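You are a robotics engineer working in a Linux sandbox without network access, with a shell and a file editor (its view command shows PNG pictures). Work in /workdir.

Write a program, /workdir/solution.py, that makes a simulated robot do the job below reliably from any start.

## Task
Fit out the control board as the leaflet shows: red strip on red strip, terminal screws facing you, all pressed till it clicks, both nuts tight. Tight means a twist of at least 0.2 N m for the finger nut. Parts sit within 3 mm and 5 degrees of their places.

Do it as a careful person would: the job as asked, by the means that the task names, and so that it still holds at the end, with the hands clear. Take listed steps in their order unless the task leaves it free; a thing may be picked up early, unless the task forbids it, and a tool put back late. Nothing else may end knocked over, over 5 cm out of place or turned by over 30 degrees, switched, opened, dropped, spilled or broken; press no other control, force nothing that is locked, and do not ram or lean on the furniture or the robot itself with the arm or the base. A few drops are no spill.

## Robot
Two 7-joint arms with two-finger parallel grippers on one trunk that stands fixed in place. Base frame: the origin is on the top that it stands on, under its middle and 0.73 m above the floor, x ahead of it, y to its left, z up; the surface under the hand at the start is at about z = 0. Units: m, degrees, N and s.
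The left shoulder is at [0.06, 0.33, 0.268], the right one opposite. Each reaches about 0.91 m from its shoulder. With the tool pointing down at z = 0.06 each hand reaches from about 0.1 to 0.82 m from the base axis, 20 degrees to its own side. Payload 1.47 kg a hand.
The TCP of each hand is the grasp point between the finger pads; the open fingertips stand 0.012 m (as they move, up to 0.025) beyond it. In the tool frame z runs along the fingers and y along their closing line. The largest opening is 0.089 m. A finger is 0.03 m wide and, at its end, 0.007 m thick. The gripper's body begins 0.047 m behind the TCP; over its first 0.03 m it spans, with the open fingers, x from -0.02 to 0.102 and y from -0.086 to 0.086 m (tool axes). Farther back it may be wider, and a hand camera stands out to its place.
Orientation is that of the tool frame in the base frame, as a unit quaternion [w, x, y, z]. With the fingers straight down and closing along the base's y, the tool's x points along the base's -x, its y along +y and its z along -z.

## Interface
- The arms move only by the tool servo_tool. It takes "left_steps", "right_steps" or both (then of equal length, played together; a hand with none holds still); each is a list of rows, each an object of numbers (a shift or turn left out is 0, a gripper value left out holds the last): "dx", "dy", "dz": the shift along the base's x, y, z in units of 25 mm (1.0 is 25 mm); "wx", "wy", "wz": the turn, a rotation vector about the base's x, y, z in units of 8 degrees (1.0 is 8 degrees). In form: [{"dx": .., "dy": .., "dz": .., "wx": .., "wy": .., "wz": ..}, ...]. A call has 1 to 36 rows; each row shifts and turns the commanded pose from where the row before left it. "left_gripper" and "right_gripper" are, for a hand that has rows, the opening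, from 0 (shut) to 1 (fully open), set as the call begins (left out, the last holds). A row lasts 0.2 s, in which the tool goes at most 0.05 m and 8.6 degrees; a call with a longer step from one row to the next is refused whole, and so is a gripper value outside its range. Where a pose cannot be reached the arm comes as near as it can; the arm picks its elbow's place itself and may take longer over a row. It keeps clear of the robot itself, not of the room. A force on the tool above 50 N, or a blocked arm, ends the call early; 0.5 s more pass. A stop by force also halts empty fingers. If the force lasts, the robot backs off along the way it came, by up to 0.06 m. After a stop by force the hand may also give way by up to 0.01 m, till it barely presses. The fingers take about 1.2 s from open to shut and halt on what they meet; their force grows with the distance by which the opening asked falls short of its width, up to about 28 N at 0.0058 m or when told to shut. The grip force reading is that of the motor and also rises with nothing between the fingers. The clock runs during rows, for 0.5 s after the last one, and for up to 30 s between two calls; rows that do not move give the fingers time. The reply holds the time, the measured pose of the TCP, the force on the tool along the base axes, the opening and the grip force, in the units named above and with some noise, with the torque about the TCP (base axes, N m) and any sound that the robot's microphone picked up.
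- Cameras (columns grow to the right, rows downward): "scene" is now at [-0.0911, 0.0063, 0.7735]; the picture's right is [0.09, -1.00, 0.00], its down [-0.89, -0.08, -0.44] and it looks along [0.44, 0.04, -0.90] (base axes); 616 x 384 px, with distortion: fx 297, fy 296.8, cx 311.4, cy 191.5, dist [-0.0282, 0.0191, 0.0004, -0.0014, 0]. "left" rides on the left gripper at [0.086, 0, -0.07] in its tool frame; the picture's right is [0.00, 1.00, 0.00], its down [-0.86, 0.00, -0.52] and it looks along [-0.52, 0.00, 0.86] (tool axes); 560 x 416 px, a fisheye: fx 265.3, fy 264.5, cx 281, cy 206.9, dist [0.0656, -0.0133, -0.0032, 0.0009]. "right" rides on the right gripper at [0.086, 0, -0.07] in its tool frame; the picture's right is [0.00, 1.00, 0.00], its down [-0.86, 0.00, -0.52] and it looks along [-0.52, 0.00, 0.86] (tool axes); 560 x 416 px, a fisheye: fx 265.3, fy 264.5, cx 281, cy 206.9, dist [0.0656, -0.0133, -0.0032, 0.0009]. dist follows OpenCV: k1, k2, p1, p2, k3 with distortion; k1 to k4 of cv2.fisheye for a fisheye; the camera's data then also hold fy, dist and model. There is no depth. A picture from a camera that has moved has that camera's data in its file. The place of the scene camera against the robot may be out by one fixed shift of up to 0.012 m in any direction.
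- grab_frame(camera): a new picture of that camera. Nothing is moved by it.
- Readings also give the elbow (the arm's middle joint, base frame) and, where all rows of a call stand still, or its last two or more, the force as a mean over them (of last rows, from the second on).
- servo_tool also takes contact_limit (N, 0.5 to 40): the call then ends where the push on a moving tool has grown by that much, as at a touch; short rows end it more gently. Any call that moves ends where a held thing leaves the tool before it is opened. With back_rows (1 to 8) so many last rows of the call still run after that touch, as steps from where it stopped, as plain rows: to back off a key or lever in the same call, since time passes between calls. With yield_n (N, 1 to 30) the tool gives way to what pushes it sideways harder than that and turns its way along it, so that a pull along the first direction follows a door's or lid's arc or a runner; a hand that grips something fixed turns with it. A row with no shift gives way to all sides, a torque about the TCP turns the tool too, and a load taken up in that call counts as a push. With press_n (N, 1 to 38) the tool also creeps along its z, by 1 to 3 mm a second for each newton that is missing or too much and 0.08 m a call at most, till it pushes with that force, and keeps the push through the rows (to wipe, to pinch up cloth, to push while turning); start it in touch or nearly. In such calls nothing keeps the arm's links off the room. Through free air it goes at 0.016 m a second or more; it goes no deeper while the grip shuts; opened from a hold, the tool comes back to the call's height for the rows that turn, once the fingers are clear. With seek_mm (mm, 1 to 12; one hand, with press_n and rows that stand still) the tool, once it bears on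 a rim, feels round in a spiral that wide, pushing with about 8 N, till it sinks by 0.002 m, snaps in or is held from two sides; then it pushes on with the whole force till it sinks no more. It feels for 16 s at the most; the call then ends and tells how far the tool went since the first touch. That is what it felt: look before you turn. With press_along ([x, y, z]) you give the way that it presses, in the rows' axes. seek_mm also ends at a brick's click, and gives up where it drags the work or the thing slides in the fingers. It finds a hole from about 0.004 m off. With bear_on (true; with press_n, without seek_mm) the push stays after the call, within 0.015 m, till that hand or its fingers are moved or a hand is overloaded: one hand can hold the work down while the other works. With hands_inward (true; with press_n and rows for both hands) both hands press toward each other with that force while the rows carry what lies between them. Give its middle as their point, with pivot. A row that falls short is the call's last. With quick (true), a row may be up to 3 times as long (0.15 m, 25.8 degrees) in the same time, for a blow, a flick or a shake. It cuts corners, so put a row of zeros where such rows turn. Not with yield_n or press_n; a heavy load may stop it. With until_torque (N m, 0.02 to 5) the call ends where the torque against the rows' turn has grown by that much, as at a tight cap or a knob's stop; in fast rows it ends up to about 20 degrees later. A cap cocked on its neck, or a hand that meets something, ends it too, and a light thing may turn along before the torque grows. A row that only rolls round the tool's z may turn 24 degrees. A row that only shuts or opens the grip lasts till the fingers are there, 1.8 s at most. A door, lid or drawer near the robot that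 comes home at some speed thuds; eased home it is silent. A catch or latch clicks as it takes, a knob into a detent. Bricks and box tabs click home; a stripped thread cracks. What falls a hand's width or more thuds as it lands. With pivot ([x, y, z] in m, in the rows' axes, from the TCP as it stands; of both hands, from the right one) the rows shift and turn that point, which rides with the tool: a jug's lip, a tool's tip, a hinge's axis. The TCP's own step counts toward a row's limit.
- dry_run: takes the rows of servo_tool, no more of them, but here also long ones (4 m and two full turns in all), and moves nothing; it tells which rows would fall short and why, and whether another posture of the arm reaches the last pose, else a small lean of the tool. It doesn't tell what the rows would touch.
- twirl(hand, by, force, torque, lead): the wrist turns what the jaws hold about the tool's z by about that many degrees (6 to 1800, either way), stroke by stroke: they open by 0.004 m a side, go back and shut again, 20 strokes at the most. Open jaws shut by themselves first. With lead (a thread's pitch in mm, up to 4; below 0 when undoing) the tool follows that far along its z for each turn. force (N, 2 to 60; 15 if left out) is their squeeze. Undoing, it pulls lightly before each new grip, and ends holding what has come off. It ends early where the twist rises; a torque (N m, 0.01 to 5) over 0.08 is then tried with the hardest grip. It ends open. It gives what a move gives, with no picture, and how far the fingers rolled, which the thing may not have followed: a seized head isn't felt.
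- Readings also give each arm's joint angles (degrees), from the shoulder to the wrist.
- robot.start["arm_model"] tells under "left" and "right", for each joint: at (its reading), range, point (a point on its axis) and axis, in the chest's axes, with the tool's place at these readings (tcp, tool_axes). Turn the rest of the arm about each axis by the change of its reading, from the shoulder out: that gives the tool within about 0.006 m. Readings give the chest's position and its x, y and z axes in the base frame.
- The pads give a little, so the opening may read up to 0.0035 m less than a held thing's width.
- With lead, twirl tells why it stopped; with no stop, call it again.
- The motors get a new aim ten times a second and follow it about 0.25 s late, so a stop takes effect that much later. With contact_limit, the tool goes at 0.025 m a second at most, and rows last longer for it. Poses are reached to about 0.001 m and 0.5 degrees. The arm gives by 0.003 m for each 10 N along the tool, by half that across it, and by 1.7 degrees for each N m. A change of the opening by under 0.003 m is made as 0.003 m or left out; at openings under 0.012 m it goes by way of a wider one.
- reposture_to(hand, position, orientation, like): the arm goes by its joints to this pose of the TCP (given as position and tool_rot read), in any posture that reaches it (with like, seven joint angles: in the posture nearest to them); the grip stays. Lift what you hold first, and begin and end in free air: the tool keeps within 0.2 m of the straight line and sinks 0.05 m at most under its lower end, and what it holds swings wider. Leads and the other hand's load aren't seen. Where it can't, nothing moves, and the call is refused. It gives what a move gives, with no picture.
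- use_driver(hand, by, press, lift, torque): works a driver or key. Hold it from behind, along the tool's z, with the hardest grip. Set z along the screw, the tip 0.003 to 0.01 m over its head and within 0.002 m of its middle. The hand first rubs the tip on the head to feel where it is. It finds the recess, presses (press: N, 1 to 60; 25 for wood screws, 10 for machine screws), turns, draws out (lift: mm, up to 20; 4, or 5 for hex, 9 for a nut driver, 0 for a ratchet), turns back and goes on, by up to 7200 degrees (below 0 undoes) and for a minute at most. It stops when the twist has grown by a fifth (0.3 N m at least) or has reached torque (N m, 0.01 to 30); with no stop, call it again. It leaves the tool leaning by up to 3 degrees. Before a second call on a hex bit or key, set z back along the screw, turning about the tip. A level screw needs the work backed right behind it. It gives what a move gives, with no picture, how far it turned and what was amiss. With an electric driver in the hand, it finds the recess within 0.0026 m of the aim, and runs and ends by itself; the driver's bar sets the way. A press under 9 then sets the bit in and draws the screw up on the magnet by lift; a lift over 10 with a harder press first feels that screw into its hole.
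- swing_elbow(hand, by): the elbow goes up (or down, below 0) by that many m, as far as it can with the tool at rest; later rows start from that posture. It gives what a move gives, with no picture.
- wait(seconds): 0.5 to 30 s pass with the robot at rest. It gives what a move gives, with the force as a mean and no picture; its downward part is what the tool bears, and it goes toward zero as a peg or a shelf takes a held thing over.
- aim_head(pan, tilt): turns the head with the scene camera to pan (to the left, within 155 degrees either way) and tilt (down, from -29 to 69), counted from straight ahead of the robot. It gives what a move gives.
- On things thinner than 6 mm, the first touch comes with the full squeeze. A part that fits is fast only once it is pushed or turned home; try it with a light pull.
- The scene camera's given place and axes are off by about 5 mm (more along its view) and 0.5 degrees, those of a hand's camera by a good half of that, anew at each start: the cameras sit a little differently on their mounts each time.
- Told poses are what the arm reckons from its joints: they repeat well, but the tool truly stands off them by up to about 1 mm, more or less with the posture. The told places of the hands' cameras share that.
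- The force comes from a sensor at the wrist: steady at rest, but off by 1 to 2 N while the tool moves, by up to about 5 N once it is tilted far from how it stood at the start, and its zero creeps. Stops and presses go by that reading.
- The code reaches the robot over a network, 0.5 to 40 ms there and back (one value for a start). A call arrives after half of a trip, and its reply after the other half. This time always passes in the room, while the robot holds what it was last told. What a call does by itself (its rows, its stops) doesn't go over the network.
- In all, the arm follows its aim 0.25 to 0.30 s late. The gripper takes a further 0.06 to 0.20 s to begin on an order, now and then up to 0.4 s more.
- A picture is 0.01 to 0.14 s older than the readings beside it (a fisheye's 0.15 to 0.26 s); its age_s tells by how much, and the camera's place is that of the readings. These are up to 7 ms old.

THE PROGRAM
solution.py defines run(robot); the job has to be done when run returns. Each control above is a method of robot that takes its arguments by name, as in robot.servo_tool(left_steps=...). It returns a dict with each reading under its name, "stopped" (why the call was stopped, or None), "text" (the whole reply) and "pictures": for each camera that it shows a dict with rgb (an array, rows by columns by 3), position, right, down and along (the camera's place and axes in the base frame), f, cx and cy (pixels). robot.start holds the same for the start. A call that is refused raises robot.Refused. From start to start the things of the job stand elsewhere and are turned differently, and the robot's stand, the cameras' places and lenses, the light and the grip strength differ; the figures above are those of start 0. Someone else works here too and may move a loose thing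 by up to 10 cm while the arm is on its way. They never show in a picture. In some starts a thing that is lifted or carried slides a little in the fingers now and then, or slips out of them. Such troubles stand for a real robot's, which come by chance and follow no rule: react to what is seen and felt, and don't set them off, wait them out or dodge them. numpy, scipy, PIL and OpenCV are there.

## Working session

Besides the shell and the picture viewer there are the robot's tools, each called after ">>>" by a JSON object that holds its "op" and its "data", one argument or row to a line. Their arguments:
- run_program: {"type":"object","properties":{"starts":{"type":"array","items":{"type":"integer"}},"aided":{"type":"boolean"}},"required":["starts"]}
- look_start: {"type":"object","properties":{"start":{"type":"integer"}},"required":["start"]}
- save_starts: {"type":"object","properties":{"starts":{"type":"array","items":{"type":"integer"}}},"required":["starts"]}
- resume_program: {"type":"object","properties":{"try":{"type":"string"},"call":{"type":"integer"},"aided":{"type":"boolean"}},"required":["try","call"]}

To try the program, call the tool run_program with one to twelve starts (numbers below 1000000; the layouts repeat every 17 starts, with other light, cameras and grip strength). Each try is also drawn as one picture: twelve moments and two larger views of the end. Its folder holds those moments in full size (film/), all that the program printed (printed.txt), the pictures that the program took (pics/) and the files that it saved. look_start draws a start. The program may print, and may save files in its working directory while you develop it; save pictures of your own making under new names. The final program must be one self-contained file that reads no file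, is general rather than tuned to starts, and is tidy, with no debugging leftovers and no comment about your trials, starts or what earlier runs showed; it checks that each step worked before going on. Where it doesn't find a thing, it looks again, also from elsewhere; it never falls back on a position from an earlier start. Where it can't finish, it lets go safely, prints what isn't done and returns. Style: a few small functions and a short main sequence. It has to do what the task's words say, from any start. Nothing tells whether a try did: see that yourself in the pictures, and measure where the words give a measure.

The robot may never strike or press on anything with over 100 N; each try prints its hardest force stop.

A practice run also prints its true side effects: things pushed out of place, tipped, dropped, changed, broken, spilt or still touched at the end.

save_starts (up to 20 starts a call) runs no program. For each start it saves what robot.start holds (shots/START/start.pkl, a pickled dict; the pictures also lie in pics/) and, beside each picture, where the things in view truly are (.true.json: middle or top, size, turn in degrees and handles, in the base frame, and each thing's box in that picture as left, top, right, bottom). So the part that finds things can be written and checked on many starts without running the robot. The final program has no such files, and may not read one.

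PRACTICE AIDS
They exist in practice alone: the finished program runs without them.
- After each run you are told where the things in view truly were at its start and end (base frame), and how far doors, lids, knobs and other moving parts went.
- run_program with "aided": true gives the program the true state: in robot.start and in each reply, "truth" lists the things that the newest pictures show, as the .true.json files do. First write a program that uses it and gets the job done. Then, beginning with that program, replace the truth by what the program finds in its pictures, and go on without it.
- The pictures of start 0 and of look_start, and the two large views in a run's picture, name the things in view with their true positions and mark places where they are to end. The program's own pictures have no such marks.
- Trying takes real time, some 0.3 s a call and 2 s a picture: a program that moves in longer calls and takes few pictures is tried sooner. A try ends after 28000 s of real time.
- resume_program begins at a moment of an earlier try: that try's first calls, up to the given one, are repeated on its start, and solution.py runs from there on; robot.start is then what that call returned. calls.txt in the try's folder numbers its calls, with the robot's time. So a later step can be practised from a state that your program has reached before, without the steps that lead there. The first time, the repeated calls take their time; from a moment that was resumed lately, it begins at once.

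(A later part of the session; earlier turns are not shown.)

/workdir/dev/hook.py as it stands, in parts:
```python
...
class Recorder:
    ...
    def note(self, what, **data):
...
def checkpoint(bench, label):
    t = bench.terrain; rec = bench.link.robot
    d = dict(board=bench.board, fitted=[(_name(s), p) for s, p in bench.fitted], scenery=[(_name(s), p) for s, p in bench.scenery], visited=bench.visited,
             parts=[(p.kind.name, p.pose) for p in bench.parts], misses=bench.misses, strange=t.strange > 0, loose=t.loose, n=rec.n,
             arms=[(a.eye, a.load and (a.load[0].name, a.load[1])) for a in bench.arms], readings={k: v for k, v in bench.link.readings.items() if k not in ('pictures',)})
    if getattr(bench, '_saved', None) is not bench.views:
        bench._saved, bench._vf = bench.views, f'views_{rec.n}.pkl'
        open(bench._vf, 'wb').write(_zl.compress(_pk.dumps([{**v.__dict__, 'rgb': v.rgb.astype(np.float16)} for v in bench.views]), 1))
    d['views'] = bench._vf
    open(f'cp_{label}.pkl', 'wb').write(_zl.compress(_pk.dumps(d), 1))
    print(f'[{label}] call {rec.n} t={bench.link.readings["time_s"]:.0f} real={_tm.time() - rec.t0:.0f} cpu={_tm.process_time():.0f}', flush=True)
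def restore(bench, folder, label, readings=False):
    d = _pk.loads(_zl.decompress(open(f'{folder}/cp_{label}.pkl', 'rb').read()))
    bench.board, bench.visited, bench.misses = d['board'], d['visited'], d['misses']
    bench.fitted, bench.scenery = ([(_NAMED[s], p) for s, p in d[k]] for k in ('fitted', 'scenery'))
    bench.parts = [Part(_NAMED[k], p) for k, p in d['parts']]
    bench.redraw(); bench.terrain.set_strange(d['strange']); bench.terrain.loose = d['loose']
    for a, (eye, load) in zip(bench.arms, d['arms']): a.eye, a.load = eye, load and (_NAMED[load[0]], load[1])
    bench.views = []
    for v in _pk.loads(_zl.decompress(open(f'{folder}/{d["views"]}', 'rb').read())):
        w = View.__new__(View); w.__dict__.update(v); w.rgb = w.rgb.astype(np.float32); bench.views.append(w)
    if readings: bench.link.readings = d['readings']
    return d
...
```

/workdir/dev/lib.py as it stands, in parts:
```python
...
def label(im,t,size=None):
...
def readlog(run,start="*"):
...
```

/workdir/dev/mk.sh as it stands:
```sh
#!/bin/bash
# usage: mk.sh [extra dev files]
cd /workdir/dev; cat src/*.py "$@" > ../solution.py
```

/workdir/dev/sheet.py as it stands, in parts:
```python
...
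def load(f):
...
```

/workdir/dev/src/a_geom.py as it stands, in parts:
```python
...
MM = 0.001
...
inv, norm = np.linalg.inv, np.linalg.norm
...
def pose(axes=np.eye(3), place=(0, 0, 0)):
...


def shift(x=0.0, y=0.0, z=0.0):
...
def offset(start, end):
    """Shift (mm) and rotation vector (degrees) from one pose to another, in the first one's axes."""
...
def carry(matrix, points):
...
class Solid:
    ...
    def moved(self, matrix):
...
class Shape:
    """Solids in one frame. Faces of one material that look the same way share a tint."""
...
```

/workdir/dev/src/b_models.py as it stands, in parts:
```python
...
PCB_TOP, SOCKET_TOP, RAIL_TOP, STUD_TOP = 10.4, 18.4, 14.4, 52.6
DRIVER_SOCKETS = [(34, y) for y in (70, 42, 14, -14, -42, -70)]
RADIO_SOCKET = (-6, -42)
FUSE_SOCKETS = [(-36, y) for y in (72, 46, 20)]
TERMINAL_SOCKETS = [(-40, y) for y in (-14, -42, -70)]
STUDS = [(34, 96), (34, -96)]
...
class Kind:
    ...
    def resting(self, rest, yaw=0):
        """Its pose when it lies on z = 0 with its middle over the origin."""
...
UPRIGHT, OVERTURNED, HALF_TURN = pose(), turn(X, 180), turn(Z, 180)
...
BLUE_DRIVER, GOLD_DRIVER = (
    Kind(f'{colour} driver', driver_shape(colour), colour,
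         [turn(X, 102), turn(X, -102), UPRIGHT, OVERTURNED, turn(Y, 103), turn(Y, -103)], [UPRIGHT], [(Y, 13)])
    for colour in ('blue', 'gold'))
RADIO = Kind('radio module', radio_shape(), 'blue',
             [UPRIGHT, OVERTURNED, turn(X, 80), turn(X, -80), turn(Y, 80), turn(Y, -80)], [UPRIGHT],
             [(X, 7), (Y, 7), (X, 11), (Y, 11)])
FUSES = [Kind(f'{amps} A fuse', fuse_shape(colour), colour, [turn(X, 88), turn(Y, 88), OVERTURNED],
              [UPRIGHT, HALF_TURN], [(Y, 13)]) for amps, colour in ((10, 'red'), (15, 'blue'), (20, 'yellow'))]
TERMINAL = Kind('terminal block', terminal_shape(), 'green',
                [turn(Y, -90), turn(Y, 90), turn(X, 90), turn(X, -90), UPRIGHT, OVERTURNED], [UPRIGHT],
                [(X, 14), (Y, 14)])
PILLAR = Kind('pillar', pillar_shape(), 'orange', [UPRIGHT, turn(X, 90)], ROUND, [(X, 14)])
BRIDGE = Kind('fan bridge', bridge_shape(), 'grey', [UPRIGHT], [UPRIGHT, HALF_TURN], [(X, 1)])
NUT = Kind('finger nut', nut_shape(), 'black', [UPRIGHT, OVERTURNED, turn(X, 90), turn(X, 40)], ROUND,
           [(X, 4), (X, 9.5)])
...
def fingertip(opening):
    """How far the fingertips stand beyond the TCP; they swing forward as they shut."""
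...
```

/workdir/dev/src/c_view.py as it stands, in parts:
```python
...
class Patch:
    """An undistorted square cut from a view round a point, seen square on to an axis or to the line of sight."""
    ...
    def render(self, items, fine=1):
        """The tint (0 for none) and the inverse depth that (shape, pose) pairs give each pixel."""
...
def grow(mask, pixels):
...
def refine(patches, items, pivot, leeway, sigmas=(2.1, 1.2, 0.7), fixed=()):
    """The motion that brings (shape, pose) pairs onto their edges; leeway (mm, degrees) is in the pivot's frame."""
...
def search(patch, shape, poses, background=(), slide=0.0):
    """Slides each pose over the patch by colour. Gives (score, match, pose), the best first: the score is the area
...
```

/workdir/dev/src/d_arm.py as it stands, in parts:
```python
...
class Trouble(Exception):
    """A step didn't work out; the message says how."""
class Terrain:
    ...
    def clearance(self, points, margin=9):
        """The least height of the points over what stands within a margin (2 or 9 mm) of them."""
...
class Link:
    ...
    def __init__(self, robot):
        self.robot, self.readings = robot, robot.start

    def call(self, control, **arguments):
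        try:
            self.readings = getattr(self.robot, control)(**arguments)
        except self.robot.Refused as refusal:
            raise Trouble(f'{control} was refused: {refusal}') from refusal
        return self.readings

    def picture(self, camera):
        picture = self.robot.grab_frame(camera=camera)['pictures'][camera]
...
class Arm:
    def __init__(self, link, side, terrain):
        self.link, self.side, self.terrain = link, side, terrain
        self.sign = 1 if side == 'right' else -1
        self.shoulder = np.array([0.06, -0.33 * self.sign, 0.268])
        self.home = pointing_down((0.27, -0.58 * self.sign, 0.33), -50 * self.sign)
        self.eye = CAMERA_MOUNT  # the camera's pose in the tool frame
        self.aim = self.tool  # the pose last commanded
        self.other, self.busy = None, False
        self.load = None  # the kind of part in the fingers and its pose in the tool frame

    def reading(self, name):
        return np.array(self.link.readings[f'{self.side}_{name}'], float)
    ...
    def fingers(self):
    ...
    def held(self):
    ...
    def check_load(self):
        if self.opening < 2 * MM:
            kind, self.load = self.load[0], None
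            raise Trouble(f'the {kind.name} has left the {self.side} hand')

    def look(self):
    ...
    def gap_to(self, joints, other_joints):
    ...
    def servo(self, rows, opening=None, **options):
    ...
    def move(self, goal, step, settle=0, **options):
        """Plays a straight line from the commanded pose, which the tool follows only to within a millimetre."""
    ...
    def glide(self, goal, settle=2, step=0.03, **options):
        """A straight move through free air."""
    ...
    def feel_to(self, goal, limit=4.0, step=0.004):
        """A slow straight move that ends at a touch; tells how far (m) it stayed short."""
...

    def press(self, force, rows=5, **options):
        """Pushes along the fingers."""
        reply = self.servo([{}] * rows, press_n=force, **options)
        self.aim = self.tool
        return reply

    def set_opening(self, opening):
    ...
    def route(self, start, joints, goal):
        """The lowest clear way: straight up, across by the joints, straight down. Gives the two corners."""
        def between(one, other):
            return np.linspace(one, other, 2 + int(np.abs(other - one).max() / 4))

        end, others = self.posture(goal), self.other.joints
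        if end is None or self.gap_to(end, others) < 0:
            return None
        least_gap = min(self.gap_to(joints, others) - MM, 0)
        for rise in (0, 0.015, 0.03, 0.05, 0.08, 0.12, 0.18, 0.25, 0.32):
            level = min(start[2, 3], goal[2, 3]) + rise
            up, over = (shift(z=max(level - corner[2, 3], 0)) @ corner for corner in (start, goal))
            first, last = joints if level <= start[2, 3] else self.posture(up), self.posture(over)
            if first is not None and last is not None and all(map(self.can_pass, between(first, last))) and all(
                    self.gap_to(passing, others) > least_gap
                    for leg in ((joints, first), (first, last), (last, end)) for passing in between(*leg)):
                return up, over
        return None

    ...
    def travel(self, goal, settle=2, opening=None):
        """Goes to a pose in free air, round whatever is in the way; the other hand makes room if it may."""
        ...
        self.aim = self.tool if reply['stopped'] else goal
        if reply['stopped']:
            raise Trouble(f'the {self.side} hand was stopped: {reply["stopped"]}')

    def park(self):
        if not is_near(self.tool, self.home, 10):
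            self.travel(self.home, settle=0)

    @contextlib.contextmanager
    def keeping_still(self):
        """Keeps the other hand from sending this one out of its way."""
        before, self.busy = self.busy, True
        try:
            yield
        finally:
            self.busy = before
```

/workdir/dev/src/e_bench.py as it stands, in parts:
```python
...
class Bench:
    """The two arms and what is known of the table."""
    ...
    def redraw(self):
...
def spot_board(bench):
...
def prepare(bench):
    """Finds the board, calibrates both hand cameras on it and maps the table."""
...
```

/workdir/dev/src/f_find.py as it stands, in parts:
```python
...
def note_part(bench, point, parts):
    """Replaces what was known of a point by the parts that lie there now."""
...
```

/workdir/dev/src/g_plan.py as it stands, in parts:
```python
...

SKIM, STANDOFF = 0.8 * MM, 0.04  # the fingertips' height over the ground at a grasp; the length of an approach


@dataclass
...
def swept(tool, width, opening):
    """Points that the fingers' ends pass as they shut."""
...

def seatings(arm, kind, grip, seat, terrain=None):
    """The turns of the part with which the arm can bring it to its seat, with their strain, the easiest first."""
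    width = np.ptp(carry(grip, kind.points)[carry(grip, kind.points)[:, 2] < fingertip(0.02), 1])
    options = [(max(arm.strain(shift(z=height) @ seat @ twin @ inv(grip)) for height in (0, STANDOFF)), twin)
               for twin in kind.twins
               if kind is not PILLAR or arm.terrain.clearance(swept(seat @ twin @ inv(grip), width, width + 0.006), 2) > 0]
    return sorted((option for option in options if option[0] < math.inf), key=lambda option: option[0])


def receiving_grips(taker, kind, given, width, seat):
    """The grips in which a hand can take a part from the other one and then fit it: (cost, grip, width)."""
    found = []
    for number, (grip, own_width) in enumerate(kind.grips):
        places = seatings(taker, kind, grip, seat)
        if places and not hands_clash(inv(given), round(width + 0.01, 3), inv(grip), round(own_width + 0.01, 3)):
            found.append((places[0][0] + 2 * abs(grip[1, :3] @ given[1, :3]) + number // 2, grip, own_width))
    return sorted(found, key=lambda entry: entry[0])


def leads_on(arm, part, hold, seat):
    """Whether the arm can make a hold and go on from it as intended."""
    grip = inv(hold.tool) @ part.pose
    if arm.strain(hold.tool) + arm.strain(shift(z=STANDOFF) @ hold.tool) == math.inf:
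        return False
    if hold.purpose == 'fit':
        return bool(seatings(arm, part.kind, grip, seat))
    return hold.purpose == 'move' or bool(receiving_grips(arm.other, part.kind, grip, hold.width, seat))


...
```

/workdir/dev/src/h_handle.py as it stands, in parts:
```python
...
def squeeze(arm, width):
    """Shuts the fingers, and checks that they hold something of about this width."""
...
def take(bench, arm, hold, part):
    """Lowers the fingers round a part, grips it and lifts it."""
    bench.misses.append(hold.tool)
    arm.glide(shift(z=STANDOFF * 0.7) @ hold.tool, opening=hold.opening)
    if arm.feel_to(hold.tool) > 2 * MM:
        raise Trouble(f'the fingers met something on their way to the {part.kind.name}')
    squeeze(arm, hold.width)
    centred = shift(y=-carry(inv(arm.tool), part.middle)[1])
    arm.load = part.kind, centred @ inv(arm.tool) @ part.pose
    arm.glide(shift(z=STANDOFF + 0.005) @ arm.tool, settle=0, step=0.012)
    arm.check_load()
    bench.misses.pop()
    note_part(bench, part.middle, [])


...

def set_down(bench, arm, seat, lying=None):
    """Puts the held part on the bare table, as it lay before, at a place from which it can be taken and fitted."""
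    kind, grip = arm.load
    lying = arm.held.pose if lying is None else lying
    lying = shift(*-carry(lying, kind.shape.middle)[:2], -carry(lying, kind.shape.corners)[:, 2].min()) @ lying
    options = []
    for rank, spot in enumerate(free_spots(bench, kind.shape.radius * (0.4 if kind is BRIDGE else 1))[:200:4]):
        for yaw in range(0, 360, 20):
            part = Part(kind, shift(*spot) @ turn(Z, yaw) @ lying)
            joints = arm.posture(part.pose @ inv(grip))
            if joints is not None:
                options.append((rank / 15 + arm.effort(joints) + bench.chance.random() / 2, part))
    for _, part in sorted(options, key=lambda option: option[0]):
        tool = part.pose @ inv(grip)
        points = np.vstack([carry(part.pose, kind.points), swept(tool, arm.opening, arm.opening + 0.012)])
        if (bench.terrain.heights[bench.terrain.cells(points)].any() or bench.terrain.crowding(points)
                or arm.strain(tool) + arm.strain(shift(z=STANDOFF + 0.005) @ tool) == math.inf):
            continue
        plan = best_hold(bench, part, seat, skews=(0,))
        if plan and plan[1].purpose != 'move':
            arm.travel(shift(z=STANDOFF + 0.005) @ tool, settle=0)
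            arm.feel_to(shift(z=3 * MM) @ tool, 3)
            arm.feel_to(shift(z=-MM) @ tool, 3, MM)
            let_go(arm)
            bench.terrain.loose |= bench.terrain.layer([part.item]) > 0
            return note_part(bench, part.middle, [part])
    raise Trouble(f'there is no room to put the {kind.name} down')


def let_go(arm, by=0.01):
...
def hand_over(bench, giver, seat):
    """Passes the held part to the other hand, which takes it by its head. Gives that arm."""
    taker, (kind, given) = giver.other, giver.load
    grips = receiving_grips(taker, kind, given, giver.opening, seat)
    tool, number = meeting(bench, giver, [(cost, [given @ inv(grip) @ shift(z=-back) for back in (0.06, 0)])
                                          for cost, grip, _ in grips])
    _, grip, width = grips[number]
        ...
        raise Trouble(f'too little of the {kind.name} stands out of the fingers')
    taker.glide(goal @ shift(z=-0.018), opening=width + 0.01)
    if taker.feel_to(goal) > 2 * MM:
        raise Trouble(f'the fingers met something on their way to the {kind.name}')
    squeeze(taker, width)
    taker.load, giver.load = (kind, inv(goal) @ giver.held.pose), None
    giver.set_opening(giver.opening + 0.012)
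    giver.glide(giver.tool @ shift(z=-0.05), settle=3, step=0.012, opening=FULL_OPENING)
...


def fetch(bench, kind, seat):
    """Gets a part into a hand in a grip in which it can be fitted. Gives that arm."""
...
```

```bash
cd /workdir/dev; python - <<'E'
import re
def sub(f,a,b):
    s=open(f).read(); assert s.count(a)==1,(f,a,s.count(a)); open(f,'w').write(s.replace(a,b))
sub('src/g_plan.py','''def seatings(arm, kind, grip, seat, terrain=None):
    """The turns of the part with which the arm can bring it to its seat, with their strain, the easiest first."""
    width = np.ptp(carry(grip, kind.points)[carry(grip, kind.points)[:, 2] < fingertip(0.02), 1])
    options = [(max(arm.strain(shift(z=height) @ seat @ twin @ inv(grip)) for height in (0, STANDOFF)), twin)
               for twin in kind.twins
               if kind is not PILLAR or arm.terrain.clearance(swept(seat @ twin @ inv(grip), width, width + 0.006), 2) > 0]
    return sorted((option for option in options if option[0] < math.inf), key=lambda option: option[0])
''','''def seatings(arm, kind, grip, width, seat):
    """The turns of the part with which the arm can bring it to its seat, with their cost, the easiest first."""
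    options = []
    for twin in kind.twins:
        tool = seat @ twin @ inv(grip)
        strain = max(arm.strain(shift(z=height) @ tool) for height in (0, HOVER))
        if strain < math.inf:
            options.append((strain + 10 * (arm.terrain.clearance(swept(tool, width, width + RELEASE), 2) < 0), twin))
    return sorted(options, key=lambda option: option[0])
''')
sub('src/g_plan.py','seatings(taker, kind, grip, seat)','seatings(taker, kind, grip, own_width, seat)')
sub('src/g_plan.py','seatings(arm, part.kind, grip, seat)','seatings(arm, part.kind, grip, hold.width, seat)')
sub('src/g_plan.py','''SKIM, STANDOFF = 0.8 * MM, 0.04  # the fingertips' height over the ground at a grasp; the length of an approach
''','''SKIM, STANDOFF = 0.8 * MM, 0.04  # the fingertips' height over the ground at a grasp; the length of an approach
HOVER, RELEASE = 0.052, 0.006    # the height of a part over its seat before it is fitted; how far the fingers then open
''')
sub('src/d_arm.py','''        self.robot, self.readings = robot, robot.start

''','''        self.robot, self.readings = robot, robot.start
        self.clicks = 0  # how many the microphone has picked up

''')
sub('src/d_arm.py','''from refusal
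        return''','''from refusal
        self.clicks += any(line.startswith('heard') and ('snap' in line or 'click' in line)
                           for line in self.readings['text'].splitlines())
        return''')
sub('src/d_arm.py','''        self.load = None  # the kind of part in the fingers and its pose in the tool frame
''','''        self.load = None  # the kind of part in the fingers and its pose in the tool frame
        self.lying = None  # a pose in which that part can be put down
''')
sub('src/d_arm.py','''    def press(self, force, rows=5, **options):
        """Pushes along the fingers."""
        reply = self.servo([{}] * rows, press_n=force, **options)
        self.aim = self.tool
        return reply
''','''    def press(self, force, rows=6):
        """Pushes along the fingers and gives way to the sides."""
        self.servo([{}] * rows, press_n=force, yield_n=1)
        self.aim = self.tool
''')
sub('src/d_arm.py','''self.gap_to(end, others) < 0:''','''self.gap_to(end, others) < (0 if self.other.busy else 0.05):''')
s=open('src/d_arm.py').read()
s+='''
    @contextlib.contextmanager
    def retreating(self, refuge, opening):
        """Takes the hand back to a pose in free air should a step at close quarters go wrong."""
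        try:
            yield
        except Trouble:
            if not self.load:
                self.set_opening(max(opening, self.opening + 0.004))
            self.move(refuge, 0.004, 2)
            raise
'''
open('src/d_arm.py','w').write(s)
sub('src/h_handle.py','''    arm.glide(shift(z=STANDOFF * 0.7) @ hold.tool, opening=hold.opening)
    if arm.feel_to(hold.tool) > 2 * MM:
        raise Trouble(f'the fingers met something on their way to the {part.kind.name}')
    squeeze(arm, hold.width)
    centred = shift(y=-carry(inv(arm.tool), part.middle)[1])
    arm.load = part.kind, centred @ inv(arm.tool) @ part.pose
    arm.glide(shift(z=STANDOFF + 0.005) @ arm.tool, settle=0, step=0.012)
    arm.check_load()
    bench.misses.pop()
    note_part(bench, part.middle, [])
''','''    with arm.retreating(shift(z=STANDOFF) @ hold.tool, hold.opening):
        arm.glide(shift(z=STANDOFF * 0.7) @ hold.tool, opening=hold.opening)
        if arm.feel_to(hold.tool) > 2 * MM:
            raise Trouble(f'the fingers met something on their way to the {part.kind.name}')
        squeeze(arm, hold.width)
        grip = inv(pose(hold.tool[:3, :3], arm.tool[:3, 3])) @ part.pose
        arm.load, arm.lying = (part.kind, shift(y=-carry(grip, part.kind.shape.middle)[1]) @ grip), part.pose
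        arm.glide(shift(z=STANDOFF + 0.005) @ arm.aim, settle=0, step=0.012)
    arm.check_load()
    bench.misses.pop()
    note_part(bench, part.middle, [])
''')
sub('src/h_handle.py','''def set_down(bench, arm, seat, lying=None):''','''def set_down(bench, arm, seat):''')
sub('src/h_handle.py','''    lying = arm.held.pose if lying is None else lying
    lying = shift(*-carry(lying, kind.shape.middle)[:2], -carry(lying, kind.shape.corners)[:, 2].min()) @ lying
''','''    lying = kind.resting(arm.lying)
''')
sub('src/h_handle.py','''    taker.glide(goal @ shift(z=-0.018), opening=width + 0.01)
    if taker.feel_to(goal) > 2 * MM:
        raise Trouble(f'the fingers met something on their way to the {kind.name}')
    squeeze(taker, width)
    taker.load, giver.load = (kind, inv(goal) @ giver.held.pose), None
''','''    with taker.retreating(goal @ shift(z=-0.06), width + 0.01):
        taker.glide(goal @ shift(z=-0.018), opening=width + 0.01)
        if taker.feel_to(goal) > 2 * MM:
            raise Trouble(f'the fingers met something on their way to the {kind.name}')
        squeeze(taker, width)
    taker.load, taker.lying, giver.load = (kind, inv(goal) @ giver.held.pose), UPRIGHT, None
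''')
open('src/i_fit.py','w').write('''

# ---------------------------------------------------------------- fitting the parts

PECKS = sorted(itertools.product(np.arange(-2, 3) * 0.7 * MM, np.arange(-2, 3) * MM, [0]), key=norm)[:13]
NUT_TORQUE, THREAD_PITCH = 0.3, 1.0


def track_board(bench, arm, point):
    """Corrects the board's pose from a picture of the place round a point. Tells how far the point was out."""
    view, before = arm.look(), bench.board
    wide, close = Patch(view, point, 0.1, Z, 0.0012), Patch(view, point, 0.07)
    for patch in (wide, close):
        patch.usable &= ~grow(patch.render([arm.held.item] if arm.load else [])[0] > 0, 3)
    whole = Shape([solid.moved(placed) for shape, placed in bench.fitted for solid in shape.solids])
    _, match, placed = search(wide, whole, [before], slide=0.02)[0]
    if match > 0.4:
        pivot = pose(before[:3, :3], point)
        bench.board = refine([close], [(whole, placed)], pivot, (3, 3, 0, 0, 0, 2))[0] @ placed
    else:
        for hand in (arm, arm.other):
            hand.park()
        bench.board = spot_board(bench)
    bench.redraw()
    return norm(carry(bench.board @ inv(before), point) - point) if match > 0.4 else math.inf


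def line_up(bench, arm, socket):
    """Brings the held part over its socket. Gives the socket, turned as the part will sit in it."""
    kind, grip = arm.load
    for _ in range(4):
        options = seatings(arm, kind, grip, arm.opening, bench.board @ socket)
        if not options:
            raise Trouble(f'the {arm.side} hand cannot bring the {kind.name} to its place')
        turned = socket @ options[0][1]
        arm.travel(shift(z=HOVER) @ bench.board @ turned @ inv(grip), settle=3)
        arm.check_load()
        if track_board(bench, arm, carry(bench.board, socket[:3, 3])) < 5 * MM:
            return turned
    raise Trouble('the board is not where it was seen')


def level(arm, seat):
    """How many millimetres the held part stands over its seat."""
    return (arm.held.pose - seat)[2, 3] / MM


def enter(arm, seat, rim, lead):
    """Dabs the part onto the rim of its socket at one point after another, till it sinks in by more than its lead."""
    goal = seat @ inv(arm.load[1])
    for peck in PECKS:
        over, under = (shift(*peck) @ shift(z=height * MM) @ goal for height in (rim + 2, rim - 4))
        arm.glide(over, settle=1, step=0.012)
        if arm.move(under, 0.0015, 3):
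            break
        arm.aim = under
        if level(arm, seat) < rim - lead:
            return
        arm.glide(over, settle=0, step=0.003)
    raise Trouble(f'the {arm.load[0].name} does not go into its place')


def press_home(arm, seat):
    """Presses ever harder, till the part clicks."""
    clicks = arm.link.clicks
    for force in (10, 20, 28, 34):
        arm.press(force)
        if arm.link.clicks > clicks:
            break
    arm.press(1)
    if arm.link.clicks == clicks:
        raise Trouble(f'the {arm.load[0].name} does not click')


def slide_home(arm, seat):
    """Lowers the part along the studs till it rests."""
    arm.feel_to(shift(z=(2 - level(arm, seat)) * MM) @ arm.aim)
    arm.press(5)
    arm.press(1, 3)
    if abs(level(arm, seat)) > 3:
        raise Trouble(f'the {arm.load[0].name} does not come to rest at its place')


def screw_home(arm, seat):
    """Starts the nut on its thread and turns it till it is tight."""
    arm.press(4)
    arm.servo([{'wz': -2}] * 6 + [{}], press_n=4)
    arm.press(1, 4)
    for _ in range(5):
        stopped = arm.link.call('twirl', hand=arm.side, by=720, force=15, torque=NUT_TORQUE, lead=THREAD_PITCH)['stopped']
        arm.aim = arm.tool
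        if stopped:
            break
    if 'torque asked' not in (stopped or '') or abs(level(arm, seat)) > 2.5:
        arm.load = None
        raise Trouble(f'the nut does not come tight: {stopped}')


@dataclass
class Step:
    kind: Kind
    place: tuple  # of the part's foot in the board's frame (mm)
    rim: float    # how far over that place the part meets the rim of its socket (mm)
    lead: float   # how much lower it must get, under a light push, to be in (mm)
    finish: object

    @property
    def socket(self):
        return shift(*np.array(self.place) * MM)


LEAFLET = (
    [Step(kind, (*place, 12.3), 6.5, 2, press_home)
     for kind, place in zip([BLUE_DRIVER] * 4 + [GOLD_DRIVER] * 2, DRIVER_SOCKETS)]
    + [Step(RADIO, (*RADIO_SOCKET, 12.3), 5.9, 0.2, press_home)]
    + [Step(kind, (*place, 12.4), 5.5, 0.2, press_home) for kind, place in zip(FUSES, FUSE_SOCKETS)]
    + [Step(TERMINAL, (*place, 10.5), 7.2, 1.6, press_home) for place in TERMINAL_SOCKETS]
    + [Step(PILLAR, (*place, RAIL_TOP), STUD_TOP - RAIL_TOP, 2, slide_home) for place in STUDS]
    + [Step(BRIDGE, (STUDS[0][0], 0, 40.4), STUD_TOP - 40.4, 1.6, slide_home)]
    + [Step(NUT, (*place, 44.2), STUD_TOP - 44.2, 0.8, screw_home) for place in STUDS])


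def fit_part(bench, step):
    arm = fetch(bench, step.kind, bench.board @ step.socket)
    socket = line_up(bench, arm, step.socket)
    seat = bench.board @ socket
    with arm.retreating(arm.aim, arm.opening + RELEASE):
        enter(arm, seat, step.rim, step.lead)
        step.finish(arm, seat)
    bench.fitted.append((step.kind.shape, socket))
    bench.redraw()
    with contextlib.suppress(Trouble):
        let_go(arm, RELEASE)
''')
open('src/j_main.py','w').write('''

# ---------------------------------------------------------------- the job

def recover(bench, seat):
    """Empties both hands after a step has gone wrong."""
    bench.link.call('wait', seconds=1)
    for arm in bench.arms:
        if arm.load:
            try:
                arm.check_load()
            except Trouble:
                bench.views = []
            else:
                set_down(bench, arm, seat)


def persist(bench, step, attempts=8):
    for attempt in range(attempts):
        try:
            recover(bench, bench.board @ step.socket) if attempt else None
            return fit_part(bench, step)
        except Trouble as trouble:
            print(f'{step.kind.name}: {trouble}')
    raise Trouble(f'{attempts} attempts at the {step.kind.name} have failed')


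def run(robot):
    bench, steps = Bench(robot), list(LEAFLET)
    try:
        prepare(bench)
        while steps:
            persist(bench, steps[0])
            steps.pop(0)
    except Trouble as trouble:
        print(f'Stopped: {trouble}. Not fitted: {", ".join(step.kind.name for step in steps)}.')
    for arm in bench.arms:
        with contextlib.suppress(Trouble):
            arm.park()
''')
sub('src/d_arm.py','''            kind, self.load = self.load[0], None
            raise Trouble(f'the {kind.name} has left the {self.side} hand')''','''            raise Trouble(f'the {self.load[0].name} has left the {self.side} hand')''')
sub('src/j_main.py','''                bench.views = []
''','''                arm.load, bench.views = None, []
''')
E
cat >> hook.py <<'E'
def _wrap(name, before=None, after=None):
    f = globals()[name]
    def g(*a, **k):
        ctx = before(*a, **k) if before else None; out = ok = None
        try: out = f(*a, **k); ok = True; return out
        finally:
            if after: after(ctx, ok, out, *a, **k)
    globals()[name] = g
def _st(arm, seat):
    d = (arm.held.pose - seat)[:3, 3] / MM
    return f'{d.round(1)} tool{(arm.tool[:3, :2].T @ d).round(1)} F{arm.reading("ft_force").round(0)} o{arm.opening / MM:.1f}'
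_wrap('enter', lambda arm, *a: arm.link.robot.n, lambda n, ok, out, arm, seat, *a: print('   enter', n, arm.side, 'ok' if ok else 'FAIL', 'pecks', (arm.link.robot.n - n + 1) // 3, _st(arm, seat), flush=True))
def _fin(n, ok, out, arm, seat): print('   finish', n, 'ok' if ok else 'FAIL', 'calls', arm.link.robot.n - n, arm.load and _st(arm, seat), flush=True)
for _n in ('press_home', 'slide_home', 'screw_home'):
    _old = globals()[_n]; _wrap(_n, lambda arm, *a: arm.link.robot.n, _fin)
    for _s in LEAFLET:
        if _s.finish is _old: _s.finish = globals()[_n]
_last = {}
def _keep(ctx, ok, out, *a, **k): _last['search'] = out and out[0][:2]; _last['patch'] = a[0]
_wrap('search', None, _keep)
def _tb(b, ok, out, bench, arm, point):
    rec = bench.link.robot; rec.note('board', pose=bench.board, side=arm.side, load=arm.load and (arm.load[0].name, arm.load[1]), eye=arm.eye)
    at = pose(b[:3, :3], point); print('   track', rec.n, offset(at, bench.board @ inv(b) @ at)[[0, 1, 5]].round(1), 'match', round(_last['search'][1], 2), flush=True)
_wrap('track_board', lambda bench, *a: bench.board, _tb)
def _cp(bench, step, *a, **k): checkpoint(bench, f's{next(i for i, s in enumerate(LEAFLET) if s is step)}')
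_wrap('persist', _cp)
def _prep(ctx, ok, out, bench): bench.link.robot.note('prepared', board=bench.board, eyes={a.side: a.eye for a in bench.arms})
_wrap('prepare', None, _prep)
_run = run
def run(robot):
    robot = Recorder(robot)
    try: _run(robot)
    finally: print('END calls', robot.n, 'real', round(_tm.time() - robot.t0), 'cpu', round(_tm.process_time()))
E
sed -i 's/arms=\[(a.eye, a.load and/lying=[a.lying for a in bench.arms], arms=[(a.eye, a.load and/' hook.py
./mk.sh hook.py; cd ..; python -c "import solution"; df -h /workdir | tail -1; du -sh runs
```

```text
/dev/vda        252G  2.4G   79G   3% /
765M	runs
```

>>> {"op": "run_program", "data": {
  "starts": [0,1,2,5],
  "aided": true
}}

```text
start 0: the program ran to its end; ended at 440 s after 263 calls; force stops 0; side effects: none; picture: runs/016_start0/film.png
truly, at the start (base frame, m): bridge pillar middle [0.392, 0.396, 0.013], turned 100.0 degrees; bridge pillar middle [0.469, 0.136, 0.013], turned -34.0 degrees; fan bridge middle [0.341, 0.26, 0.007], turned -12.0 degrees; blue motor driver middle [0.179, 0.193, 0.007], turned 58.0 degrees; blue motor driver middle [0.443, -0.018, 0.007], turned -76.0 degrees; blue motor driver middle [0.117, -0.12, 0.007], turned 14.0 degrees; blue motor driver middle [0.28, -0.115, 0.007], turned 111.0 degrees; gold motor driver middle [0.282, -0.288, 0.007], turned 57.0 degrees; gold motor driver middle [0.146, -0.008, 0.007], turned -76.0 degrees; radio module middle [0.492, 0.085, 0.007], turned 147.0 degrees; ten amp fuse middle [0.196, -0.046, 0.002], turned -86.0 degrees; fifteen amp fuse middle [0.473, -0.211, 0.002], turned 52.0 degrees; twenty amp fuse middle [0.219, -0.092, 0.002], turned -130.0 degrees; terminal block middle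 [0.437, 0.068, 0.006], turned 151.0 degrees; terminal block middle [0.213, -0.235, 0.006], turned 102.0 degrees; terminal block middle [0.191, 0.008, 0.006], turned 132.0 degrees
truly, at the end (base frame, m): bridge pillar middle [0.392, 0.396, 0.013], turned 100.0 degrees; bridge pillar middle [0.469, 0.136, 0.013], turned -34.0 degrees; fan bridge middle [0.341, 0.26, 0.007], turned -12.0 degrees; blue motor driver middle [0.179, 0.193, 0.007], turned 58.0 degrees; blue motor driver middle [0.443, -0.018, 0.007], turned -76.0 degrees; blue motor driver middle [0.374, 0.112, 0.024], turned -90.0 degrees; blue motor driver middle [0.374, 0.14, 0.024], turned -90.0 degrees; gold motor driver middle [0.282, -0.288, 0.007], turned 57.0 degrees; gold motor driver middle [0.146, -0.008, 0.007], turned -76.0 degrees; radio module middle [0.492, 0.085, 0.007], turned 147.0 degrees; ten amp fuse middle [0.196, -0.046, 0.002], turned -86.0 degrees; fifteen amp fuse middle [0.473, -0.211, 0.002], turned 52.0 degrees; twenty amp fuse middle [0.219, -0.092, 0.002], turned -130.0 degrees; terminal block middle [0.437, 0.068, 0.006], turned 151.0 degrees; terminal block middle [0.213, -0.235, 0.006], turned 102.0 degrees; terminal block middle [0.191, 0.008, 0.006], turned 132.0 degrees
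[s0] call 70 t=116 real=162 cpu=23
   take 81 blue driver [ 280. -114.    7.] left pass pitch 0
   gauge 92 left [-1.9 -0.1  0.3 -0.3  0.8  1. ]
   gauge 99 right [-1.3  0.   0.7 -0.  -8.5  0. ]
   track 103 [ 0.4 -0.5  0. ] match 0.74
   enter 103 right FAIL pecks 13 [-1.6  0.9  8. ] tool[-0.4 -0.9] F[-0.  0.  0.] o10.0
blue driver: the blue driver does not go into its place
   take 154 blue driver [208. 105.  12.] right fit pitch 0
   track 161 [-0.2  0.2 -0.1] match 0.74
   enter 161 right ok pecks 1 [-0.  -0.3  2.3] tool[-0.   0.3] F[ 0.  0. -0.] o10.0
   finish 163 ok calls 3 [-0.4  0.2  0.2] tool[-0.4 -0.2] F[1. 1. 3.] o10.0
[s1] call 169 t=273 real=376 cpu=41
   take 177 blue driver [ 118. -119.    8.] left pass pitch 12
   gauge 188 left [  0.8  -0.    0.3  -0.3 -24.   -0.9]
blue driver: too little of the blue driver stands out of the fingers
   take 205 blue driver [ 278. -166.    7.] left pass pitch 0
   gauge 216 left [-0.1  0.  -0.   0.  -1.9 -0.3]
   gauge 223 right [-0.2  0.   0.8 -0.   0.2  0. ]
   track 229 [-0.2 -0.2  0.1] match 0.75
   enter 229 right ok pecks 1 [-0.1  0.   2.8] tool[-0.1 -0. ] F[ 1.  0. -0.] o10.0
   finish 231 ok calls 3 [-0.3  0.1 -0.3] tool[-0.3 -0.1] F[1. 0. 3.] o10.0
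[s2] call 237 t=390 real=521 cpu=60
blue driver: the right hand finds no clear way
blue driver: the right hand finds no clear way
blue driver: the right hand finds no clear way
blue driver: the right hand finds no clear way
blue driver: the right hand finds no clear way
blue driver: the right hand finds no clear way
blue driver: the right hand finds no clear way
blue driver: the right hand finds no clear way
Stopped: 8 attempts at the blue driver have failed. Not fitted: blue driver, blue driver, gold driver, gold driver, radio module, 10 A fuse, 15 A fuse, 20 A fuse, terminal block, terminal block, terminal block, pillar, pillar, fan bridge, finger nut, finger nut.
END calls 263 real 579 cpu 82

start 1: the program ran to its end; ended at 374 s after 215 calls; force stops 0; side effects: cb driver2 is still touched; picture: runs/016_start1/film.png
truly, at the start (base frame, m): bridge pillar middle [0.133, 0.128, 0.013], turned 15.0 degrees; bridge pillar middle [0.53, 0.229, 0.013], turned -61.0 degrees; fan bridge middle [0.305, 0.201, 0.007], turned -14.0 degrees; blue motor driver middle [0.333, -0.334, 0.007], turned 79.0 degrees; blue motor driver middle [0.223, -0.073, 0.007], turned -131.0 degrees; blue motor driver middle [0.196, 0.099, 0.007], turned 123.0 degrees; blue motor driver middle [0.12, 0.07, 0.007], turned -134.0 degrees; gold motor driver middle [0.141, -0.255, 0.007], turned 64.0 degrees; gold motor driver middle [0.178, -0.062, 0.007], turned 43.0 degrees; radio module middle [0.309, 0.346, 0.007], turned -125.0 degrees; ten amp fuse middle [0.2, -0.317, 0.002], turned 148.0 degrees; fifteen amp fuse middle [0.393, -0.191, 0.006], turned -88.0 degrees; twenty amp fuse middle [0.482, -0.306, 0.002], turned -156.0 degrees; terminal block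 middle [0.189, 0.001, 0.006], turned 16.0 degrees; terminal block middle [0.435, 0.086, 0.006], turned -83.0 degrees; terminal block middle [0.301, -0.22, 0.006], turned -1.0 degrees
truly, at the end (base frame, m): bridge pillar middle [0.133, 0.128, 0.013], turned 15.0 degrees; bridge pillar middle [0.53, 0.229, 0.013], turned -61.0 degrees; fan bridge middle [0.305, 0.201, 0.007], turned -14.0 degrees; blue motor driver middle [0.374, 0.062, 0.024], turned -90.0 degrees; blue motor driver middle [0.223, -0.073, 0.007], turned -131.0 degrees; blue motor driver middle [0.281, -0.592, 0.311], turned -54.0 degrees; blue motor driver middle [0.374, 0.09, 0.024], turned -90.0 degrees; gold motor driver middle [0.141, -0.255, 0.007], turned 64.0 degrees; gold motor driver middle [0.178, -0.062, 0.007], turned 43.0 degrees; radio module middle [0.309, 0.346, 0.007], turned -125.0 degrees; ten amp fuse middle [0.2, -0.317, 0.002], turned 148.0 degrees; fifteen amp fuse middle [0.393, -0.191, 0.006], turned -88.0 degrees; twenty amp fuse middle [0.482, -0.306, 0.002], turned -156.0 degrees; terminal block middle [0.189, 0.001, 0.006], turned 16.0 degrees; terminal block middle [0.435, 0.086, 0.006], turned -83.0 degrees; terminal block middle [0.301, -0.22, 0.006], turned -1.0 degrees
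[s0] call 71 t=124 real=181 cpu=32
   take 78 blue driver [120.  70.   8.] right pass pitch 0
   gauge 88 right [-1.  -0.1  1.   0.4 -0.4  0.2]
   gauge 95 left [ 0.3 -0.   0.6  0.  -0.5 -0. ]
   track 101 [-0.1 -0.3  0. ] match 0.76
   enter 101 left ok pecks 1 [ 0.2 -0.3  2.2] tool[0.2 0.3] F[-0. -0.  1.] o10.0
   finish 103 ok calls 3 [ 0.4 -0.   0.8] tool[0.5 0. ] F[2. 1. 3.] o10.0
[s1] call 108 t=190 real=269 cpu=43
   take 114 blue driver [ 332. -334.    7.] left pass pitch 12
blue driver: reposture_to was refused: it found no way there; nothing moved
   take 130 blue driver [ 281. -149.    8.] left pass pitch 0
blue driver: reposture_to was refused: it found no way there; nothing moved
   take 152 blue driver [ 235. -195.    7.] left pass pitch 0
   gauge 164 left [-1.5 -0.1 -0.5 -0.4 -3.2 -0.9]
   gauge 171 right [-1.1 -0.   1.5 -0.   3.8  0. ]
   track 175 [-0.2  0.3  0. ] match 0.78
   enter 175 right ok pecks 1 [0.1 0.  2.1] tool[-0. -0.] F[0. 0. 0.] o10.0
   finish 177 ok calls 3 [-0.4 -0.1 -0.4] tool[-0.4  0.1] F[2. 2. 1.] o10.0
[s2] call 183 t=315 real=447 cpu=63
   take 193 blue driver [196.  98.   7.] right pass pitch 0
   gauge 203 right [-0.  -0.8  0.3  1.1  8.3 -0.2]
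blue driver: too little of the blue driver stands out of the fingers
blue driver: the right hand finds no clear way
blue driver: the right hand finds no clear way
blue driver: reposture_to was refused: it found no way there; nothing moved
blue driver: the right hand finds no clear way
blue driver: the right hand finds no clear way
blue driver: the right hand finds no clear way
blue driver: the right hand finds no clear way
Stopped: 8 attempts at the blue driver have failed. Not fitted: blue driver, blue driver, gold driver, gold driver, radio module, 10 A fuse, 15 A fuse, 20 A fuse, terminal block, terminal block, terminal block, pillar, pillar, fan bridge, finger nut, finger nut.
END calls 215 real 515 cpu 80

start 2: the program ran to its end; ended at 695 s after 401 calls; force stops 0; side effects: none; picture: runs/016_start2/film.png
truly, at the start (base frame, m): bridge pillar middle [0.186, 0.311, 0.013], turned 124.0 degrees; bridge pillar middle [0.215, -0.042, 0.013], turned -108.0 degrees; fan bridge middle [0.373, 0.216, 0.007], turned -2.0 degrees; blue motor driver middle [0.29, -0.137, 0.007], turned -38.0 degrees; blue motor driver middle [0.421, -0.019, 0.007], turned -168.0 degrees; blue motor driver middle [0.24, -0.358, 0.007], turned 176.0 degrees; blue motor driver middle [0.11, 0.032, 0.007], turned 3.0 degrees; gold motor driver middle [0.426, -0.323, 0.007], turned 139.0 degrees; gold motor driver middle [0.175, -0.177, 0.007], turned 156.0 degrees; radio module middle [0.441, 0.29, 0.007], turned -88.0 degrees; ten amp fuse middle [0.19, -0.228, 0.002], turned -167.0 degrees; fifteen amp fuse middle [0.266, -0.247, 0.002], turned -51.0 degrees; twenty amp fuse middle [0.469, 0.04, 0.002], turned -28.0 degrees; terminal block middle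 [0.34, 0.137, 0.006], turned -7.0 degrees; terminal block middle [0.153, -0.248, 0.006], turned -31.0 degrees; terminal block middle [0.228, 0.048, 0.006], turned 2.0 degrees
truly, at the end (base frame, m): bridge pillar middle [0.186, 0.311, 0.013], turned 124.0 degrees; bridge pillar middle [0.215, -0.042, 0.013], turned -108.0 degrees; fan bridge middle [0.373, 0.216, 0.007], turned -2.0 degrees; blue motor driver middle [0.374, 0.034, 0.024], turned -90.0 degrees; blue motor driver middle [0.374, 0.09, 0.024], turned -90.0 degrees; blue motor driver middle [0.374, 0.006, 0.024], turned -90.0 degrees; blue motor driver middle [0.374, 0.062, 0.024], turned -90.0 degrees; gold motor driver middle [0.374, -0.022, 0.024], turned -90.0 degrees; gold motor driver middle [0.374, -0.05, 0.024], turned -90.0 degrees; radio module middle [0.334, -0.022, 0.019], turned -90.0 degrees; ten amp fuse middle [0.19, -0.228, 0.002], turned -167.0 degrees; fifteen amp fuse middle [0.266, -0.247, 0.002], turned -51.0 degrees; twenty amp fuse middle [0.469, 0.04, 0.002], turned -28.0 degrees; terminal block middle [0.34, 0.137, 0.006], turned -7.0 degrees; terminal block middle [0.153, -0.248, 0.006], turned -31.0 degrees; terminal block middle [0.228, 0.048, 0.006], turned 2.0 degrees
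o9.9
   finish 193 ok calls 3 [-0.3  0.  -0.3] tool[-0.3 -0. ] F[-0.  0.  3.] o9.9
[s3] call 199 t=359 real=503 cpu=76
   take 210 blue driver [ 241. -358.    7.] right pass pitch -12
   gauge 220 right [ 0.1  0.   0.1 -0.7 -0.5  0.1]
   gauge 227 left [ 0.3 -0.  -0.6  0.  -0.9 -0. ]
   track 230 [ 0.2 -0.2  0.3] match 0.77
   enter 230 left ok pecks 1 [-0.2  0.3  2.8] tool[-0.1 -0.3] F[ 0. -0. -0.] o9.9
   finish 232 ok calls 3 [ 0.  -0.3 -0.1] tool[0.  0.3] F[ 0. -1.  2.] o9.9
[s4] call 238 t=424 real=568 cpu=88
   take 243 gold driver [ 426. -322.    7.] right pass pitch 0
   gauge 254 right [-0.4 -0.2 -0.  -0.5  1.2 -2.7]
   gauge 261 left [ 0.  -0.   0.2  0.  11.6 -0. ]
   track 264 [ 0.1 -0.2 -0. ] match 0.79
   enter 264 left ok pecks 1 [-0.2  0.2  4.1] tool[-1.  -0.2] F[-1.  1.  4.] o9.9
   finish 266 FAIL calls 5 [-1.5  0.7  1.5] tool[-1.8 -0.7] F[-0. -1.  3.] o9.9
gold driver: the gold driver does not click
   take 286 gold driver [ 218. -116.   12.] left fit pitch 0
   track 293 [ 0. -0. -0.] match 0.77
   enter 293 left ok pecks 1 [0.1 0.2 2.4] tool[ 0.2 -0.2] F[-0. -0. -1.] o9.9
   finish 295 ok calls 3 [ 0.2  0.1 -0.1] tool[ 0.2 -0.1] F[ 0. -0.  2.] o9.9
[s5] call 301 t=526 real=678 cpu=102
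   take 310 gold driver [ 176. -176.    8.] left pass pitch 0
   gauge 321 left [-0.6  0.   0.8 -0.3  3.  -0.8]
   gauge 328 right [-0.  -0.   0.5 -0.  -1.2  0. ]
   track 331 [-0.2  0.4 -0.1] match 0.74
   enter 331 right ok pecks 6 [-0.6 -0.8  2.8] tool[-0.6  0.8] F[-0.  0. -0.] o9.9
   finish 348 ok calls 3 [-0.9 -0.5  0.8] tool[-0.8  0.5] F[-0.  0.  3.] o9.9
[s6] call 354 t=609 real=769 cpu=116
   take 359 radio module [441. 291.   7.] left fit pitch 0
   track 367 [ 0.4 -0.1  0.2] match 0.76
   enter 367 left ok pecks 1 [0.3 0.3 4.8] tool[-0.2 -0.2] F[-2.  2.  6.] o20.4
   finish 369 ok calls 3 [ 0.5  0.2 -0.5] tool[-0.2 -0.5] F[ 0. -1.  2.] o20.4
[s7] call 375 t=646 real=805 cpu=124
10 A fuse: the left hand finds no clear way
10 A fuse: the left hand finds no clear way
10 A fuse: the left hand finds no clear way
10 A fuse: the left hand finds no clear way
10 A fuse: the left hand finds no clear way
10 A fuse: the left hand finds no clear way
10 A fuse: the left hand finds no clear way
10 A fuse: the left hand finds no clear way
Stopped: 8 attempts at the 10 A fuse have failed. Not fitted: 10 A fuse, 15 A fuse, 20 A fuse, terminal block, terminal block, terminal block, pillar, pillar, fan bridge, finger nut, finger nut.
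END calls 401 real 858 cpu 146

start 5: the program ran to its end; ended at 422 s after 249 calls; force stops 0; side effects: none; picture: runs/016_start5/film.png
truly, at the start (base frame, m): bridge pillar middle [0.327, 0.127, 0.013], turned -144.0 degrees; bridge pillar middle [0.441, 0.328, 0.013], turned 21.0 degrees; fan bridge middle [0.257, 0.341, 0.007], turned 36.0 degrees; blue motor driver middle [0.234, -0.264, 0.007], turned -38.0 degrees; blue motor driver middle [0.254, -0.148, 0.007], turned -17.0 degrees; blue motor driver middle [0.15, 0.055, 0.007], turned -171.0 degrees; blue motor driver middle [0.135, 0.099, 0.007], turned -143.0 degrees; gold motor driver middle [0.269, -0.359, 0.007], turned 146.0 degrees; gold motor driver middle [0.41, -0.056, 0.007], turned -119.0 degrees; radio module middle [0.106, -0.067, 0.007], turned 109.0 degrees; ten amp fuse middle [0.215, -0.379, 0.002], turned 152.0 degrees; fifteen amp fuse middle [0.17, -0.106, 0.002], turned -33.0 degrees; twenty amp fuse middle [0.196, 0.134, 0.002], turned 161.0 degrees; terminal block middle [0.234, -0.212, 0.006], turned 167.0 degrees; terminal block middle [0.373, -0.033, 0.006], turned 179.0 degrees; terminal block middle [0.482, -0.311, 0.006], turned -36.0 degrees
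truly, at the end (base frame, m): bridge pillar middle [0.327, 0.127, 0.013], turned -144.0 degrees; bridge pillar middle [0.441, 0.328, 0.013], turned 21.0 degrees; fan bridge middle [0.257, 0.341, 0.007], turned 36.0 degrees; blue motor driver middle [0.234, -0.264, 0.007], turned -38.0 degrees; blue motor driver middle [0.254, -0.148, 0.007], turned -17.0 degrees; blue motor driver middle [0.322, 0.014, 0.03], turned -91.0 degrees; blue motor driver middle [0.324, 0.04, 0.024], turned -90.0 degrees; gold motor driver middle [0.269, -0.359, 0.007], turned 146.0 degrees; gold motor driver middle [0.41, -0.056, 0.007], turned -119.0 degrees; radio module middle [0.106, -0.067, 0.007], turned 109.0 degrees; ten amp fuse middle [0.215, -0.379, 0.002], turned 152.0 degrees; fifteen amp fuse middle [0.17, -0.106, 0.002], turned -33.0 degrees; twenty amp fuse middle [0.196, 0.134, 0.002], turned 161.0 degrees; terminal block middle [0.234, -0.212, 0.006], turned 167.0 degrees; terminal block middle [0.373, -0.033, 0.006], turned 179.0 degrees; terminal block middle [0.482, -0.311, 0.006], turned -36.0 degrees
[s0] call 71 t=124 real=180 cpu=30
   take 77 blue driver [134.  99.   7.] right pass pitch -12
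   gauge 89 right [-0.6  0.1  2.   0.7 -3.2  0.1]
   gauge 96 left [  0.3  -0.    0.2  -0.  -13.6  -0. ]
   track 99 [-0.2  0.5 -0.2] match 0.75
   enter 99 left ok pecks 7 [-0.8 -0.3  4.5] tool[0.3 0.4] F[-2. -1.  4.] o10.1
   finish 119 FAIL calls 5 [-0.1 -0.5  0.6] tool[0.  0.5] F[1. 0. 4.] o10.1
blue driver: the blue driver does not click
   take 139 blue driver [282. 168.  12.] right fit pitch 0
   track 146 [ 0.1  0.3 -0.1] match 0.76
   enter 146 right ok pecks 2 [-0.3 -0.1  3.2] tool[-0.3  0.1] F[ 2. -0.  3.] o10.1
   finish 151 ok calls 3 [-0.1 -0.4  1.8] tool[-0.1  0.4] F[-2.  0.  2.] o10.1
[s1] call 156 t=264 real=368 cpu=47
   take 168 blue driver [150.  56.   7.] right pass pitch 0
   gauge 180 right [-0.6 -0.6  0.7 -0.1 -0.1  0.2]
   gauge 187 left [ 0.1 -0.   1.   0.   0.1 -0. ]
blue driver: the left hand fell short: stopped in row 1 (left hand): the held thing left the tool; the commanded pose is now the measured one
blue driver: the left hand finds no clear way
blue driver: the left hand finds no clear way
blue driver: the left hand finds no clear way
blue driver: the left hand finds no clear way
blue driver: the left hand finds no clear way
blue driver: the left hand finds no clear way
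blue driver: the left hand finds no clear way
Stopped: 8 attempts at the blue driver have failed. Not fitted: blue driver, blue driver, blue driver, gold driver, gold driver, radio module, 10 A fuse, 15 A fuse, 20 A fuse, terminal block, terminal block, terminal block, pillar, pillar, fan bridge, finger nut, finger nut.
END calls 249 real 563 cpu 88
```

```bash
cd /workdir/dev; cat > gs.py <<'E'
from lib import *
# gs.py out run:start:n ...
ims=[]
for a in sys.argv[2:]:
    r,s,n=a.split(':'); im=cv2.imread(f'/workdir/runs/{int(r):03d}_start{s}/g_{int(n):04d}.jpg'); ims.append(label(im,a))
cv2.imwrite('/workdir/v/'+sys.argv[1],np.vstack(ims))
E
python gs.py g1.png 16:0:99 16:2:261 16:5:96 16:0:188 16:1:203
python - <<'E'
from lib import *
for st,ns in ((0,(92,99,103,188)),(2,(254,261,264)),(5,(89,96,99)),(1,(203,))):
    log=readlog(16,st)
    for e in log:
        if e['name']=='grab_frame' and (e['n'] in ns or e['n']+1 in ns):
            print(st,e['n'],e['args'],[ (t['centre'],t['yaw'],t['tilt']) for t in e['reply']['truth'] if t['centre'][2]>.04])
E
```

```text
0 91 {'camera': 'left'} [([0.2, 0.1, 0.161], 34.0, 19)]
0 92 {'camera': 'right'} [([0.2, 0.1, 0.161], 34.0, 19)]
0 98 {'camera': 'left'} [([0.2, 0.101, 0.161], 34.0, 19)]
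0 99 {'camera': 'right'} [([0.2, 0.101, 0.161], 34.0, 19)]
0 103 {'camera': 'right'} [([0.375, 0.141, 0.075], -89.0, 9)]
0 187 {'camera': 'left'} [([0.404, -0.122, 0.092], 177.0, 52)]
0 188 {'camera': 'right'} [([0.404, -0.122, 0.092], 177.0, 52)]
2 253 {'camera': 'right'} [([0.34, -0.164, 0.199], -77.0, 12)]
2 254 {'camera': 'left'} [([0.34, -0.164, 0.199], -77.0, 12)]
2 260 {'camera': 'right'} [([0.34, -0.163, 0.198], -77.0, 13)]
2 261 {'camera': 'left'} [([0.34, -0.163, 0.198], -77.0, 13)]
2 264 {'camera': 'left'} [([0.374, -0.022, 0.076], -91.0, 13)]
5 88 {'camera': 'right'} [([0.397, -0.179, 0.176], -79.0, 19)]
5 89 {'camera': 'left'} [([0.397, -0.179, 0.176], -79.0, 19)]
5 95 {'camera': 'right'} [([0.397, -0.179, 0.176], -78.0, 17)]
5 96 {'camera': 'left'} [([0.397, -0.179, 0.176], -78.0, 17)]
5 99 {'camera': 'left'} [([0.324, 0.04, 0.074], -91.0, 13)]
1 202 {'camera': 'right'} [([0.451, 0.187, 0.154], -39.0, 82)]
1 203 {'camera': 'left'} [([0.451, 0.187, 0.154], -39.0, 82)]
```

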